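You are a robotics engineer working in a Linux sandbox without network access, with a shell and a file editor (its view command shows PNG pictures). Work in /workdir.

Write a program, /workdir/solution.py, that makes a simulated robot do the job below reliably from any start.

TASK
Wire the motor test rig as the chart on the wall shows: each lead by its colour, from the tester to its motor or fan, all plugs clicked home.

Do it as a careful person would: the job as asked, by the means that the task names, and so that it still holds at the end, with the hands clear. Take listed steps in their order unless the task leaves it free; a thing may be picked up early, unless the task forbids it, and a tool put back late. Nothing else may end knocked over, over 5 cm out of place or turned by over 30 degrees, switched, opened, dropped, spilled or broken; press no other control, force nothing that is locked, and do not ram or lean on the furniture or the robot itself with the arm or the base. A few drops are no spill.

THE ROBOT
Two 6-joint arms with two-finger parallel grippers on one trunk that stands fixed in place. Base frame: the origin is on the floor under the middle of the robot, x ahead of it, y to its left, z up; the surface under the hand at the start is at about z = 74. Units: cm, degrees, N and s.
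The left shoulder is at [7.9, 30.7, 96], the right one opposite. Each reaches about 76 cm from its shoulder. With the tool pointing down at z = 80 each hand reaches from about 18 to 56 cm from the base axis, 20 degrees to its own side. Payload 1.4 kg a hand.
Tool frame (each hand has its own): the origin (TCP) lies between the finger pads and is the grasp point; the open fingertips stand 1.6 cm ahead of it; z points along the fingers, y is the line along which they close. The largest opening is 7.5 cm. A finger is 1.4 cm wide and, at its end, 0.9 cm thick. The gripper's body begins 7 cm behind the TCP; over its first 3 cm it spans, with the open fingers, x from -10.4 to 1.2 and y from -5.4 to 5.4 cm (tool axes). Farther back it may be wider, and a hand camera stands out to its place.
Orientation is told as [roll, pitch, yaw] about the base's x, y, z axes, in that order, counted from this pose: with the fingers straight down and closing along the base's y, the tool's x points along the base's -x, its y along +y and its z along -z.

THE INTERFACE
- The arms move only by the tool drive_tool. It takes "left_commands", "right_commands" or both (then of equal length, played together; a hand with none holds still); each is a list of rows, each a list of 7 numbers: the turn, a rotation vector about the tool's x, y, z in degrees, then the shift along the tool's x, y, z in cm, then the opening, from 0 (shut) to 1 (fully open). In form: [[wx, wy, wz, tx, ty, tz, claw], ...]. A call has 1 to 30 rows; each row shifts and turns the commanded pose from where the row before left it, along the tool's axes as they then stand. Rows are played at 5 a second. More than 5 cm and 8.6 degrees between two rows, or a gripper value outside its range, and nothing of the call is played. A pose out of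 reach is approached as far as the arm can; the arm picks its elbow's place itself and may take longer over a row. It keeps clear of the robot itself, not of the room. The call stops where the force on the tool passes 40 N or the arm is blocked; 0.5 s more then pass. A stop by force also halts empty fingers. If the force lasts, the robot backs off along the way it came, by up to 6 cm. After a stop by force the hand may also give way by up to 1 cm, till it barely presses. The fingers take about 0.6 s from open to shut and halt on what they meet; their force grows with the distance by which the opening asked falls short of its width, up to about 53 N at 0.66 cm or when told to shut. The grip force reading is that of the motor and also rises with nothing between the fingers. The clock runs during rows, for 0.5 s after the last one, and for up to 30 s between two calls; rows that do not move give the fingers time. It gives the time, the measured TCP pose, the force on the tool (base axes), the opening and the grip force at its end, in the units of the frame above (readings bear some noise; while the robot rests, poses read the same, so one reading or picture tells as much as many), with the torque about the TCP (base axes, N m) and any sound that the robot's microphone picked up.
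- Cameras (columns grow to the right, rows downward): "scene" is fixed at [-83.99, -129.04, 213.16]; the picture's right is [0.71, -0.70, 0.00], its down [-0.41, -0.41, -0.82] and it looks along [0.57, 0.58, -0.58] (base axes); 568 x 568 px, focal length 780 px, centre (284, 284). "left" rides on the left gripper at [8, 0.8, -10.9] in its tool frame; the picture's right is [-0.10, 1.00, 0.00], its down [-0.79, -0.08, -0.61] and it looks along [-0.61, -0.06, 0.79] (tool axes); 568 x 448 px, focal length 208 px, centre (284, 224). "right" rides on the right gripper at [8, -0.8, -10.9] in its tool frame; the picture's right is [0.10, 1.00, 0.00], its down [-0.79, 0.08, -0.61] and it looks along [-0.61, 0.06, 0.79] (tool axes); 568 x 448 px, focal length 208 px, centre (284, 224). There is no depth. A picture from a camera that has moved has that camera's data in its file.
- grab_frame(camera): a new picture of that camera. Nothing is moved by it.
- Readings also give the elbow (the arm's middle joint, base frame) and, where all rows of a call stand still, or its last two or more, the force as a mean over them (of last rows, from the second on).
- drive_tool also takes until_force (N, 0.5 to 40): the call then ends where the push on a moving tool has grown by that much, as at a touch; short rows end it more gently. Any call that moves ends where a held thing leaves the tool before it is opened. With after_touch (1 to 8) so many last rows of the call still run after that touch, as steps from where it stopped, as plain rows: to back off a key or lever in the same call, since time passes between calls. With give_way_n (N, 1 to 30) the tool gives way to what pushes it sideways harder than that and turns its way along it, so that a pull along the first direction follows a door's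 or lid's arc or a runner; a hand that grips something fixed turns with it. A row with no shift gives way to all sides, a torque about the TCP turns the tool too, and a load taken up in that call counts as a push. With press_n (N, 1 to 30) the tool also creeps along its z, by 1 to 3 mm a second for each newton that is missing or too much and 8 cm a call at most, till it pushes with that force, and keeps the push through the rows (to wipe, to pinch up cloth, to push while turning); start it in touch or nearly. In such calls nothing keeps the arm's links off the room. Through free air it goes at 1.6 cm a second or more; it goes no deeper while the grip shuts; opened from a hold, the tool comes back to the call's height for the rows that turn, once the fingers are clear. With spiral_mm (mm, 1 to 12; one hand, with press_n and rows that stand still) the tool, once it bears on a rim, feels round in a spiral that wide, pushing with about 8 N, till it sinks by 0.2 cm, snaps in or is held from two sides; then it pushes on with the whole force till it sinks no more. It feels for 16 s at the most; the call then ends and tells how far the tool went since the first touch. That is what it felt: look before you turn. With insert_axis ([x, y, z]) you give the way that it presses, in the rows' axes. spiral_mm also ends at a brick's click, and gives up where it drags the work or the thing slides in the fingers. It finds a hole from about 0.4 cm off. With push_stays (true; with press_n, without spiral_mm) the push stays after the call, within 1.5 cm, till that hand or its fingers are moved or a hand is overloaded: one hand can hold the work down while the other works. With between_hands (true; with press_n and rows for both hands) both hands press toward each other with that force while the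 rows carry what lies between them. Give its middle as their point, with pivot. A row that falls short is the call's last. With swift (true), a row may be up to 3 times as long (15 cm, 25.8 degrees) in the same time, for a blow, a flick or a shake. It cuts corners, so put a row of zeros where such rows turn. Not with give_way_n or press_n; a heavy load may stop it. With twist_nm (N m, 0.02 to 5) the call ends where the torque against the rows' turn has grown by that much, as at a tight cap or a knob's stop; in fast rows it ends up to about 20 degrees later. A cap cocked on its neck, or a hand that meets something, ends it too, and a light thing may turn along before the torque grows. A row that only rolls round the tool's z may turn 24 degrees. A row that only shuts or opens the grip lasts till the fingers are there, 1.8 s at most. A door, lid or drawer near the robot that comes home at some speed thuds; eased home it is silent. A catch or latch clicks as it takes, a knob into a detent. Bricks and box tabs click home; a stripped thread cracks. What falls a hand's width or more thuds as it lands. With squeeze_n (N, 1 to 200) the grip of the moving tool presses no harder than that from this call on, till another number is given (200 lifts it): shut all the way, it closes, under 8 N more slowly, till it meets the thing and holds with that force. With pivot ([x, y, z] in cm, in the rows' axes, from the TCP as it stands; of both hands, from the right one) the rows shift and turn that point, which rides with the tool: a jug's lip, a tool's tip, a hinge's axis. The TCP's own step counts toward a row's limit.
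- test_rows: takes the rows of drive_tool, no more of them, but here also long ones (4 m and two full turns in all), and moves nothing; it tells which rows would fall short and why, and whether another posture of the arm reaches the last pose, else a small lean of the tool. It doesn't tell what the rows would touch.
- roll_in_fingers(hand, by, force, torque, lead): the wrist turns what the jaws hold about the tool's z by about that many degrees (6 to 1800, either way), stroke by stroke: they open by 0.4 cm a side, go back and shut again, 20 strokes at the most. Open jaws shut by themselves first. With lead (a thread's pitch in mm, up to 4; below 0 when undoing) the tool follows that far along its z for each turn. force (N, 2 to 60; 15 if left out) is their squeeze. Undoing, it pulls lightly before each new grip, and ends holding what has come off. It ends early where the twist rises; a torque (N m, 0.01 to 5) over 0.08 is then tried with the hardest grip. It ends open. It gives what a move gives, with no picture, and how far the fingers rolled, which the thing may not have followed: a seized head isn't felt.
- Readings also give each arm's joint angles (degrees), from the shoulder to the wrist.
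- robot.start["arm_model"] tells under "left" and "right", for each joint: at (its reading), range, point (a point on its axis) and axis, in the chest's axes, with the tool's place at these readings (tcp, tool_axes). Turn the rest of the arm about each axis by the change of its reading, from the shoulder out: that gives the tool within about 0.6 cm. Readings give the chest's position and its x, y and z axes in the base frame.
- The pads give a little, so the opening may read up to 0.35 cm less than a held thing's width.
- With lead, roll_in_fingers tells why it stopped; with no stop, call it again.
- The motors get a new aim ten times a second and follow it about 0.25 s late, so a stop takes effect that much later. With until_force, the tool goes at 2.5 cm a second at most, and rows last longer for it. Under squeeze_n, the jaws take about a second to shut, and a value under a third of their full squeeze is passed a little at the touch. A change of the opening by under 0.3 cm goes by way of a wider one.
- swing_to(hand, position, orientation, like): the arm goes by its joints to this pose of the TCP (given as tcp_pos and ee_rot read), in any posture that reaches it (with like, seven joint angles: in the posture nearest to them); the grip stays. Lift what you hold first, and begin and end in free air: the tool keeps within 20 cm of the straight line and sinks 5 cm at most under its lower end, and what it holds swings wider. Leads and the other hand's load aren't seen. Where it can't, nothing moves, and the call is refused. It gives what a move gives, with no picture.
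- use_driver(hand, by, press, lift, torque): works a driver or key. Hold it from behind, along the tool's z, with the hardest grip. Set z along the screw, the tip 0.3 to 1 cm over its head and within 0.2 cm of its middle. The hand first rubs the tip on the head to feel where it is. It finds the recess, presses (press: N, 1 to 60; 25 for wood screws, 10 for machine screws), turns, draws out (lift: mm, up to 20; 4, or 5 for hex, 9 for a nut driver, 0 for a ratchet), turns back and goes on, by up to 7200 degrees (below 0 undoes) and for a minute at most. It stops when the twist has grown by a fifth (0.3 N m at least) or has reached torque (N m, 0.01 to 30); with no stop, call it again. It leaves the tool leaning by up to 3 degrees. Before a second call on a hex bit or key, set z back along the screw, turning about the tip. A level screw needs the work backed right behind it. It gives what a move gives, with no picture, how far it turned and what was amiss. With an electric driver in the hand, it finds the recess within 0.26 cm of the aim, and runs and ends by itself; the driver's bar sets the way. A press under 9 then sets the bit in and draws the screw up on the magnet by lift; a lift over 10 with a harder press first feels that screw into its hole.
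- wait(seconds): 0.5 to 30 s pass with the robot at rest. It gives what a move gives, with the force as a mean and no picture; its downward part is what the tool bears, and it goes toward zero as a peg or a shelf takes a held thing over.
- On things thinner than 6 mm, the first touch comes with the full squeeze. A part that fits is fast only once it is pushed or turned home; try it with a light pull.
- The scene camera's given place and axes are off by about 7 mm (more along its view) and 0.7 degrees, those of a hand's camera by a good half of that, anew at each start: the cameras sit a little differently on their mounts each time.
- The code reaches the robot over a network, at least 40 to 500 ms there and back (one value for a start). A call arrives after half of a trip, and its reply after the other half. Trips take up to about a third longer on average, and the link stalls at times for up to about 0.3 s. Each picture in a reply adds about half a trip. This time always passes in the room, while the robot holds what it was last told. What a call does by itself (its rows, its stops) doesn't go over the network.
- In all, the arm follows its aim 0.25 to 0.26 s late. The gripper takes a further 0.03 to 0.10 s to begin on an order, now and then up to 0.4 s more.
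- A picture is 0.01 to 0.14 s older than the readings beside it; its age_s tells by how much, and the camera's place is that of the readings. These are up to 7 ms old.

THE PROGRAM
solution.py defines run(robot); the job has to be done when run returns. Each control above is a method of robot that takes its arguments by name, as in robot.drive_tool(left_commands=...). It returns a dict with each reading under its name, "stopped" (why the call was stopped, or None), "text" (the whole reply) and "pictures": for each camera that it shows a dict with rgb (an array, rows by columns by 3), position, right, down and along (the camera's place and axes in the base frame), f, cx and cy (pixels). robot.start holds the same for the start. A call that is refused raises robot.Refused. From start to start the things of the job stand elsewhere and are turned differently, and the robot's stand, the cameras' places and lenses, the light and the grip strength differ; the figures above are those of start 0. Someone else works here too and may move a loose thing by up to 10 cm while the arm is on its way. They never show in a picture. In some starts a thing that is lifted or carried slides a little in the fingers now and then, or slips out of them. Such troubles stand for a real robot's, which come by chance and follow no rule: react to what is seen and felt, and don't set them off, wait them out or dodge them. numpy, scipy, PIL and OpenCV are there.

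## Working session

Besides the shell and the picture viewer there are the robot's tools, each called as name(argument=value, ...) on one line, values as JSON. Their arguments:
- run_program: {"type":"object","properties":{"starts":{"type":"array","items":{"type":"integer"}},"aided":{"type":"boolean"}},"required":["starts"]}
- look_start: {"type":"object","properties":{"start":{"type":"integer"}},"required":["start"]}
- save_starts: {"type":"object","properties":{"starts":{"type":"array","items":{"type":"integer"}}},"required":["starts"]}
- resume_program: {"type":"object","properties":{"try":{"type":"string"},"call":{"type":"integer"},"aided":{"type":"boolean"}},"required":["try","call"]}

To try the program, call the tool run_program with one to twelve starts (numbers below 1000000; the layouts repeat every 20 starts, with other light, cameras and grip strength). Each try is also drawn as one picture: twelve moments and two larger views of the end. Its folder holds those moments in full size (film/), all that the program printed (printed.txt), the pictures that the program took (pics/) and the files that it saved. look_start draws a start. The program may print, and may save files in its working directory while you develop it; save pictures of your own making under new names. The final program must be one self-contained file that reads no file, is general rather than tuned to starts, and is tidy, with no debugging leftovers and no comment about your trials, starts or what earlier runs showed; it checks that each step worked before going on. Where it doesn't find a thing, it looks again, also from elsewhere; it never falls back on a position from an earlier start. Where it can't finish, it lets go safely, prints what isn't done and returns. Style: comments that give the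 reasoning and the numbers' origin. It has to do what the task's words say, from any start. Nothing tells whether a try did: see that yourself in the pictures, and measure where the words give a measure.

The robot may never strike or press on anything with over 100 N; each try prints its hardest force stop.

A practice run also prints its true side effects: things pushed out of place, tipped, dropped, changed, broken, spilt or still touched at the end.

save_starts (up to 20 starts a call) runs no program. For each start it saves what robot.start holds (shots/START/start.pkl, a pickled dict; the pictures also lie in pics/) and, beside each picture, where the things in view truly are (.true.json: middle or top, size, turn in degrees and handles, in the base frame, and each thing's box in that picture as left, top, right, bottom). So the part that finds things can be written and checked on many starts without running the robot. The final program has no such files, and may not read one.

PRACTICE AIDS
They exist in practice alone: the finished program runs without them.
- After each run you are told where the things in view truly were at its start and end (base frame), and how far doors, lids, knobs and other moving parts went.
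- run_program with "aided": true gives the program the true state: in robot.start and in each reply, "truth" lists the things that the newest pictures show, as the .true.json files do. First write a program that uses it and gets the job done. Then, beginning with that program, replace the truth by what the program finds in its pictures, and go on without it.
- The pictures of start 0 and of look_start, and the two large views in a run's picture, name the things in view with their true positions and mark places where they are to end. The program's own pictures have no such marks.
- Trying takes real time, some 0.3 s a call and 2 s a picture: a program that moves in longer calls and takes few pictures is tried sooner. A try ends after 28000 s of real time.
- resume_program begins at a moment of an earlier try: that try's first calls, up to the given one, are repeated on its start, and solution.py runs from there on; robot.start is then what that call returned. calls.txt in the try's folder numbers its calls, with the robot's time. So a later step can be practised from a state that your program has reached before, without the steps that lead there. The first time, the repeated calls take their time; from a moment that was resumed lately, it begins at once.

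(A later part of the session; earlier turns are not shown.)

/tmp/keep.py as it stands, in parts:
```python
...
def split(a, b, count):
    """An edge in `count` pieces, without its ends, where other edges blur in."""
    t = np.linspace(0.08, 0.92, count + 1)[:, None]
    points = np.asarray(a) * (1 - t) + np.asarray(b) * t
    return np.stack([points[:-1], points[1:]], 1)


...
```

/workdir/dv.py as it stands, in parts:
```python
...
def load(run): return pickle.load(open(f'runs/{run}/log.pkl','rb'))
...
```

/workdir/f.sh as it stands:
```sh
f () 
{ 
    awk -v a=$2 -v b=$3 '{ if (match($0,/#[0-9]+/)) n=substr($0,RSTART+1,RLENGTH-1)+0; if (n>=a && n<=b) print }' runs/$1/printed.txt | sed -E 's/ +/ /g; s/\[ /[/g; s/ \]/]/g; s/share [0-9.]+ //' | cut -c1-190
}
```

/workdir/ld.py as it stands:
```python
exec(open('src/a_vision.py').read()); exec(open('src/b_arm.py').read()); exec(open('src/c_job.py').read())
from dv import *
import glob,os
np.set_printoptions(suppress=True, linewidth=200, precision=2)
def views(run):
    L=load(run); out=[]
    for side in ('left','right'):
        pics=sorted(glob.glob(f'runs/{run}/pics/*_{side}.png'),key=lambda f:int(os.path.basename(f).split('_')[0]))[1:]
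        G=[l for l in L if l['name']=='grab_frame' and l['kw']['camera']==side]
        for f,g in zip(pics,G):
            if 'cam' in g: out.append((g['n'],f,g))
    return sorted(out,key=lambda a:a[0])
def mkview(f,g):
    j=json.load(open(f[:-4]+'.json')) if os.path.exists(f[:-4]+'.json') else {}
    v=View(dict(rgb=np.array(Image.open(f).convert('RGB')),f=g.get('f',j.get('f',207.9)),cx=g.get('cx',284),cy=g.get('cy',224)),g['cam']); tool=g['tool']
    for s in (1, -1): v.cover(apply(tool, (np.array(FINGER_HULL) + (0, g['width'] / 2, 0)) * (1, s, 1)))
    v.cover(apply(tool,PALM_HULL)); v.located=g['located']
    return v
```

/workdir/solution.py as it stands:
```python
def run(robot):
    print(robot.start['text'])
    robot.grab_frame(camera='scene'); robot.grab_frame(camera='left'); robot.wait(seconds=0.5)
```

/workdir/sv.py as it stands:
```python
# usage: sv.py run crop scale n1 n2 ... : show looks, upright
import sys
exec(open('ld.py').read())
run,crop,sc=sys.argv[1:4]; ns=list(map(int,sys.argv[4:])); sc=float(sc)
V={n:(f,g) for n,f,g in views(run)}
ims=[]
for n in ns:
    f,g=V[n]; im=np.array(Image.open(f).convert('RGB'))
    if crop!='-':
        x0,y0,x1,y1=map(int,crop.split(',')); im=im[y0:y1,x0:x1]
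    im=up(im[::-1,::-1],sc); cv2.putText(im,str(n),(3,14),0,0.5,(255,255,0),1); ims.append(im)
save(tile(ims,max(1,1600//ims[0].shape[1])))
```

View /workdir/view/a.png

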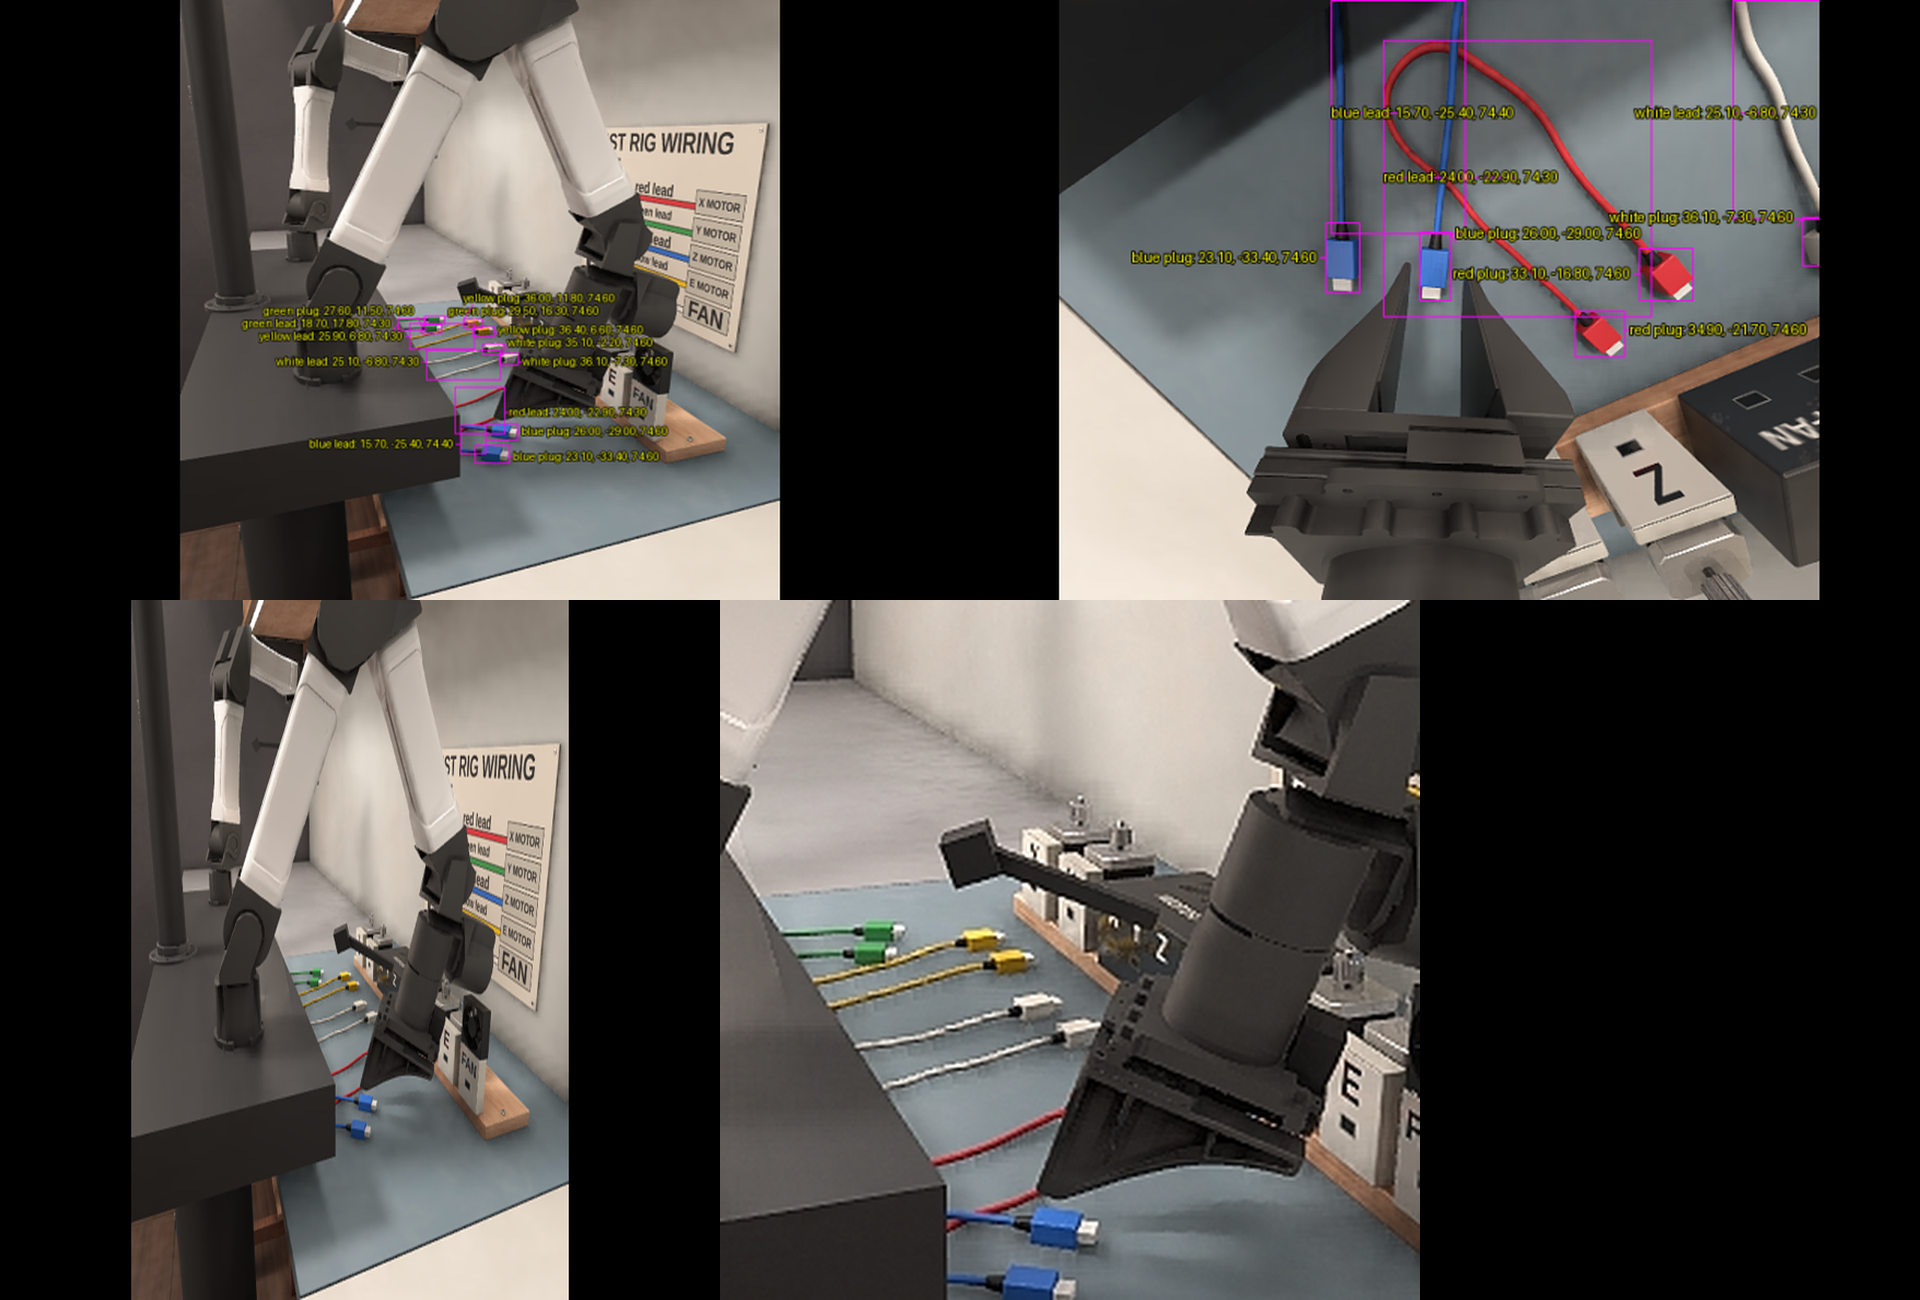

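```bash
cd /workdir && cp /tmp/keep.py solution.py && cat > hs.py <<'E'
import sys,re,glob,pickle,numpy as np
exec(open('ld.py').read())
for d in sorted(glob.glob(f'runs/{sys.argv[1]}_start*')):
    txt=open(d+'/printed.txt').read().split('\n'); L=pickle.load(open(d+'/log.pkl','rb'))
    s=int(d.split('start')[1])
    for i,l in enumerate(txt):
        m=re.match(r'#(\d+) t\d+ hoist <(\w+) (\w+) \[(.*?)\] \[(.*?)\] s\S+ lean (\S+).*> (\S+)',l)
        if not m: continue
        rest=[]
        for k in txt[i+1:]:
            if 'plan ->' in k: break
            rest.append(k)
        if any('lead:' in k for k in rest): continue
        sv=[k for k in rest if 'survey' in k][0]; n1=int(re.search(r'#(\d+)',sv)[1])
        arc=[k for k in rest if 'arc ->' in k][-1]; e=np.array(re.search(r'end \[(.*?)\]',arc)[1].split(),float)
        pl=[np.array(re.findall(r'-?\d+',p)[:3],float) for p in re.findall(m[3][0]+r'\((.*?)\)',sv)]
        side=['SIDE' in p for p in re.findall(m[3][0]+r'\((.*?)\)',sv)]
        aim=float(m[7]); sd=np.sign(aim-e[1])
        pl=sorted(zip(map(tuple,pl),side),key=lambda p:np.linalg.norm(p[0][:2]-e[:2]))
        print(s,m[1],m[2][0],m[3],'lean',m[6],'aim',aim,'side',sd,'held',e[:2],'|',' '.join('(%.0f,%.0f,%.0f%s)'%(*p,' SIDE'*q) for p,q in pl),'| partner off x %.0f out %.0f hd %.0f'%(pl[-1][0][0]+6.5,(pl[-1][0][1]-aim)*sd-3.5,pl[-1][0][2]*sd) if len(pl)>1 else '')
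E
python3 hs.py 017
```

```text
0 13 r white lean 40 aim -36.0 side -1.0 held [ -8.8 -32.6] | (-7,-34,92) 
0 45 r yellow lean 40 aim 9.0 side -1.0 held [-8.8 12.9] | (-8,13,-14) (-11,7,-25) | partner off x -4 out -2 hd 25
0 92 r red lean 40 aim -5.0 side -1.0 held [-8.8 -1.4] | (-8,-2,-22) (-11,-7,-26) | partner off x -4 out -2 hd 26
0 125 l red lean 40 aim 31.0 side 1.0 held [-8.8 27.2] | (-8,28,13) (-13,34,38) | partner off x -6 out -0 hd 38
0 299 l green lean 40 aim 20.0 side 1.0 held [-8.8 16.8] | (-8,17,14) (-10,23,18) | partner off x -4 out -0 hd 18
1 15 l yellow lean 40 aim 16.0 side 1.0 held [-8.8 12.9] | (-8,13,14) (-8,16,5) | partner off x -2 out -4 hd 5
1 41 r blue lean 40 aim -36.0 side -1.0 held [ -8.8 -32.6] | (-7,-34,-7) 
1 74 l red lean 20 aim 37.0 side -1.0 held [-8.8 40.2] | (-8,40,-12) (-10,33,-29) | partner off x -4 out 0 hd 29
10 18 r blue lean 40 aim -36.0 side -1.0 held [ -8.8 -32.6] | (-8,-33,-29) (-17,-40,-73) | partner off x -10 out 0 hd 73
10 47 l red lean 40 aim 31.0 side 1.0 held [-8.8 28.5] | (-8,29,18) (-10,35,24) | partner off x -4 out 0 hd 24
10 208 l red lean 40 aim 32.0 side 1.0 held [-8.8 28.5] | (-8,29,16) (-12,36,33) | partner off x -6 out 0 hd 33
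10 237 l green lean 40 aim 20.0 side 1.0 held [-8.8 16.8] | (-8,17,21) (-11,21,29) | partner off x -4 out -2 hd 29
13 37 l green lean 0 aim 31.0 side -1.0 held [-4. 35.] | (-3,34,-20) (-6,31,-27) | partner off x 0 out -4 hd 27
13 67 r blue lean -18 aim -36.0 side 1.0 held [ -5.6 -39.1] | (-2,-39,-6) (-6,-33,37) | partner off x 0 out -0 hd 37
13 96 r white lean 40 aim -23.0 side -1.0 held [ -4.  -19.6] | (-4,-20,-16) (-6,-24,-14) | partner off x 0 out -2 hd 14
13 128 r white lean 40 aim -22.0 side -1.0 held [ -4.  -18.3] | (-3,-19,-27) (-12,-26,-64) | partner off x -6 out 0 hd 64
13 159 r red lean 40 aim 5.0 side 1.0 held [-4.   1.2] | (-4,1,32) (-14,8,65) | partner off x -8 out -0 hd 65
13 190 r red lean 40 aim 5.0 side -1.0 held [-4.  9.] | (-4,9,-31 SIDE) (-10,2,-46) | partner off x -4 out -0 hd 46
13 388 l red lean 40 aim 5.0 side 1.0 held [-4.   1.2] | (-4,1,33) (-12,7,54) | partner off x -6 out -2 hd 54
5 16 r blue lean 40 aim -36.0 side -1.0 held [ -8.8 -32.6] | (-8,-33,-18) (-11,-38,-28) | partner off x -4 out -2 hd 28
5 44 l red lean 40 aim 42.0 side 1.0 held [-8.8 38.9] | (-7,39,24) (-8,43,23) | partner off x -2 out -2 hd 23
5 226 l green lean -18 aim 31.0 side 1.0 held [-8.8 27.2] | (-5,29,11) (-9,33,59) | partner off x -2 out -2 hd 59
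8 13 r blue lean 20 aim -36.0 side -1.0 held [ -8.8 -32.6] | (-8,-33,-13) (-8,-37,-14) | partner off x -2 out -2 hd 14
8 43 l green lean 20 aim 31.0 side 1.0 held [-8.8 27.2] | (-8,28,19) (-6,26,-5) | partner off x 0 out -8 hd -5
8 70 r yellow lean 40 aim 12.0 side 1.0 held [-8.8  9. ] | (-8,10,8) (-9,15,16) | partner off x -2 out -0 hd 16
8 99 r white lean 40 aim -23.0 side -1.0 held [ -8.8 -19.6] | (-9,-19,-11) 
8 131 r white lean 40 aim -19.0 side -1.0 held [ -7.2 -15.7] | (-7,-16,-11) (-11,-24,-37) | partner off x -4 out 2 hd 37
8 160 r red lean 40 aim 1.0 side 1.0 held [-8.8 -2.7] | (-8,-3,16) (-10,1,11) | partner off x -4 out -4 hd 11
8 290 l red lean 40 aim 37.0 side -1.0 held [-8.8 40.2] | (-8,41,-15) (-8,36,-13) | partner off x -2 out -2 hd 13
```

```bash
cd /workdir && . ./f.sh; f 017_start10 432 482 | grep -v -E "TEST|plan|look" | cut -c1-170; python3 - <<'E'
import pickle
L=pickle.load(open('runs/017_start10/log.pkl','rb'))
print([(l['n'],l['r'].get('right_width')) for l in L[431:482] if l['name']=='drive_tool' and l['r']['right_width']<2.2])
print([l['n'] for l in L[431:482] if 'cam' in l])
E
python3 sv.py 017_start10 134,60,434,330 1.7 434 438 463 468 473 477
```

```text
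#432 t749 plug_in <right blue [-11.02 -29.41 -3.15] [2.6 -7.3 -44.4] s0.26 lean 50.0 back 1.8 turn 0> ('tester', 'Z')
 #434 follow blue [-10.1 -30.63 -4.37] [6.9 0.7 -44.2] s0.43 rel [-3.36 0.06 10.71] TRUE [34.9, -28.0, 75.2] yaw 267 tilt 109
 #434 follow blue [-10.81 -30.05 -3.45] [6.5 -12.3 -44.6] s0.36 rel [-2.45 0.11 9.79] TRUE [34.9, -28.0, 75.2] yaw 267 tilt 109
 #436 follow blue [-11.09 -29.48 -3.48] [7.9 1.2 -40.6] s0.37 rel [-1.61 0.1 3.03] TRUE [34.9, -28.0, 75.2] yaw 267 tilt 109
 #438 follow blue [-10.79 -29.34 -3.25] [10.2 0.9 -40.5] s0.36 rel [-1.69 -0.46 0.66] TRUE [34.9, -28.0, 75.2] yaw 267 tilt 109
blue lead: the fingers didn't close on the plug alone
 #443 survey -> 1 views b(-11,-30,-36 SIDE s0.3)
#444 t767 shift <right blue [-11.49 -29.5 -2.82] [96.3 -0.4 -35.7] s0.31 lean 0 back -0.4 turn 0> -21.503391265847856
 #446 follow blue [-11.44 -29.8 -2.98] [95. -14.5 -40.4] s0.78 rel [0.14 0.04 9.77] TRUE [34.8, -28.2, 75.1] yaw 257 tilt 105
 #446 follow blue [-11.5 -29.76 -2.85] [95.3 -12.5 -40.2] s0.76 rel [0.21 0.05 9.64] TRUE [34.8, -28.2, 75.1] yaw 257 tilt 105
 #448 follow blue [-11.48 -29.95 -3.05] [95.6 -15.9 -40.3] s0.60 rel [0.36 0.08 3.38] TRUE [34.8, -28.2, 75.1] yaw 257 tilt 105
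 #450 follow blue [-11.54 -29.9 -3.03] [95. -15.5 -40.7] s0.69 rel [0.43 0.06 1.59] TRUE [34.8, -28.2, 75.1] yaw 257 tilt 105
 #452 pick -> held [0.01 0. -0.25] [90. -15.4 0.] width 1.09
 #453 arc -> top 18 end [-12. -18.3 -1.92] [151.1 -7.7 -43.5]
 #460 survey -> 1 views b(-12,-20,-49 s0.5)
#461 t796 plug_in <right blue [-12.24 -19.65 -2.94] [2.9 -3. -49.2] s0.47 lean 50.0 back 1.8 turn 0> ('tester', 'Z')
 #463 follow blue [-12.97 -18.93 -2.34] [78. -1.4 -64.7] s0.32 rel [-0.6 -0.26 8.93] TRUE [33.9, -18.3, 75.1] yaw -56 tilt 97
 #463 follow blue [-12.47 -19.48 -2.66] [13.2 -5.8 -48.4] s0.38 rel [-1.39 -0.09 9.26] TRUE [33.9, -18.3, 75.1] yaw -56 tilt 97
blue lead: the plug isn't as it was
 #465 survey -> 1 views b(-12,-20,-49 s0.4)
#466 t806 plug_in <right blue [-12.28 -19.66 -2.84] [2.7 -2.4 -49.] s0.44 lean 50.0 back 1.8 turn 0> ('tester', 'Z')
 #468 follow blue [-12.7 -19.2 -2.36] [16.6 -8.1 -48.2] s0.38 rel [-1.01 -0.14 9.02] TRUE [33.9, -18.3, 75.1] yaw -56 tilt 97
 #468 follow blue [-12.54 -19.39 -2.64] [13.2 -3.2 -48.6] s0.40 rel [-1.26 -0.15 9.3] TRUE [33.9, -18.3, 75.1] yaw -56 tilt 97
blue lead: the plug isn't as it was
 #470 survey -> 1 views b(-12,-20,-49 s0.5)
#471 t816 shift <right blue [-12.27 -19.64 -2.86] [3. -3. -49.1] s0.45 lean 0 back -0.4 turn 0> -11.640465000180374
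 #473 follow blue [-12.17 -19.68 -3.07] [-45.1 -9.2 -49.5] s0.69 rel [0.1 -0.14 10.04] TRUE [33.9, -18.3, 75.1] yaw -56 tilt 97
 #473 follow blue [-12.38 -19.51 -2.44] [0. -4.5 -49.8] s0.46 rel [0.36 -0.08 9.4] TRUE [33.9, -18.3, 75.1] yaw -56 tilt 97
 #475 follow blue [-12.27 -19.75 -3.07] [-44.8 -8.7 -49.2] s0.66 rel [0.38 0.08 3.48] TRUE [33.9, -18.3, 75.1] yaw -56 tilt 97
 #477 follow blue [-12.31 -19.72 -3.06] [-45.1 -8.2 -49.2] s0.66 rel [0.49 -0.02 1.49] TRUE [33.9, -18.3, 75.1] yaw -56 tilt 97
blue lead: the fingers didn't close on the plug alone
 #482 survey -> 1 views b(-12,-20,-49 s0.5)
[(439, 1.04), (451, 1.09), (452, 1.09), (454, 1.09), (456, 1.09), (478, 1.82)]
[434, 436, 438, 443, 446, 448, 450, 455, 460, 463, 465, 468, 470, 473, 475, 477, 482]
```

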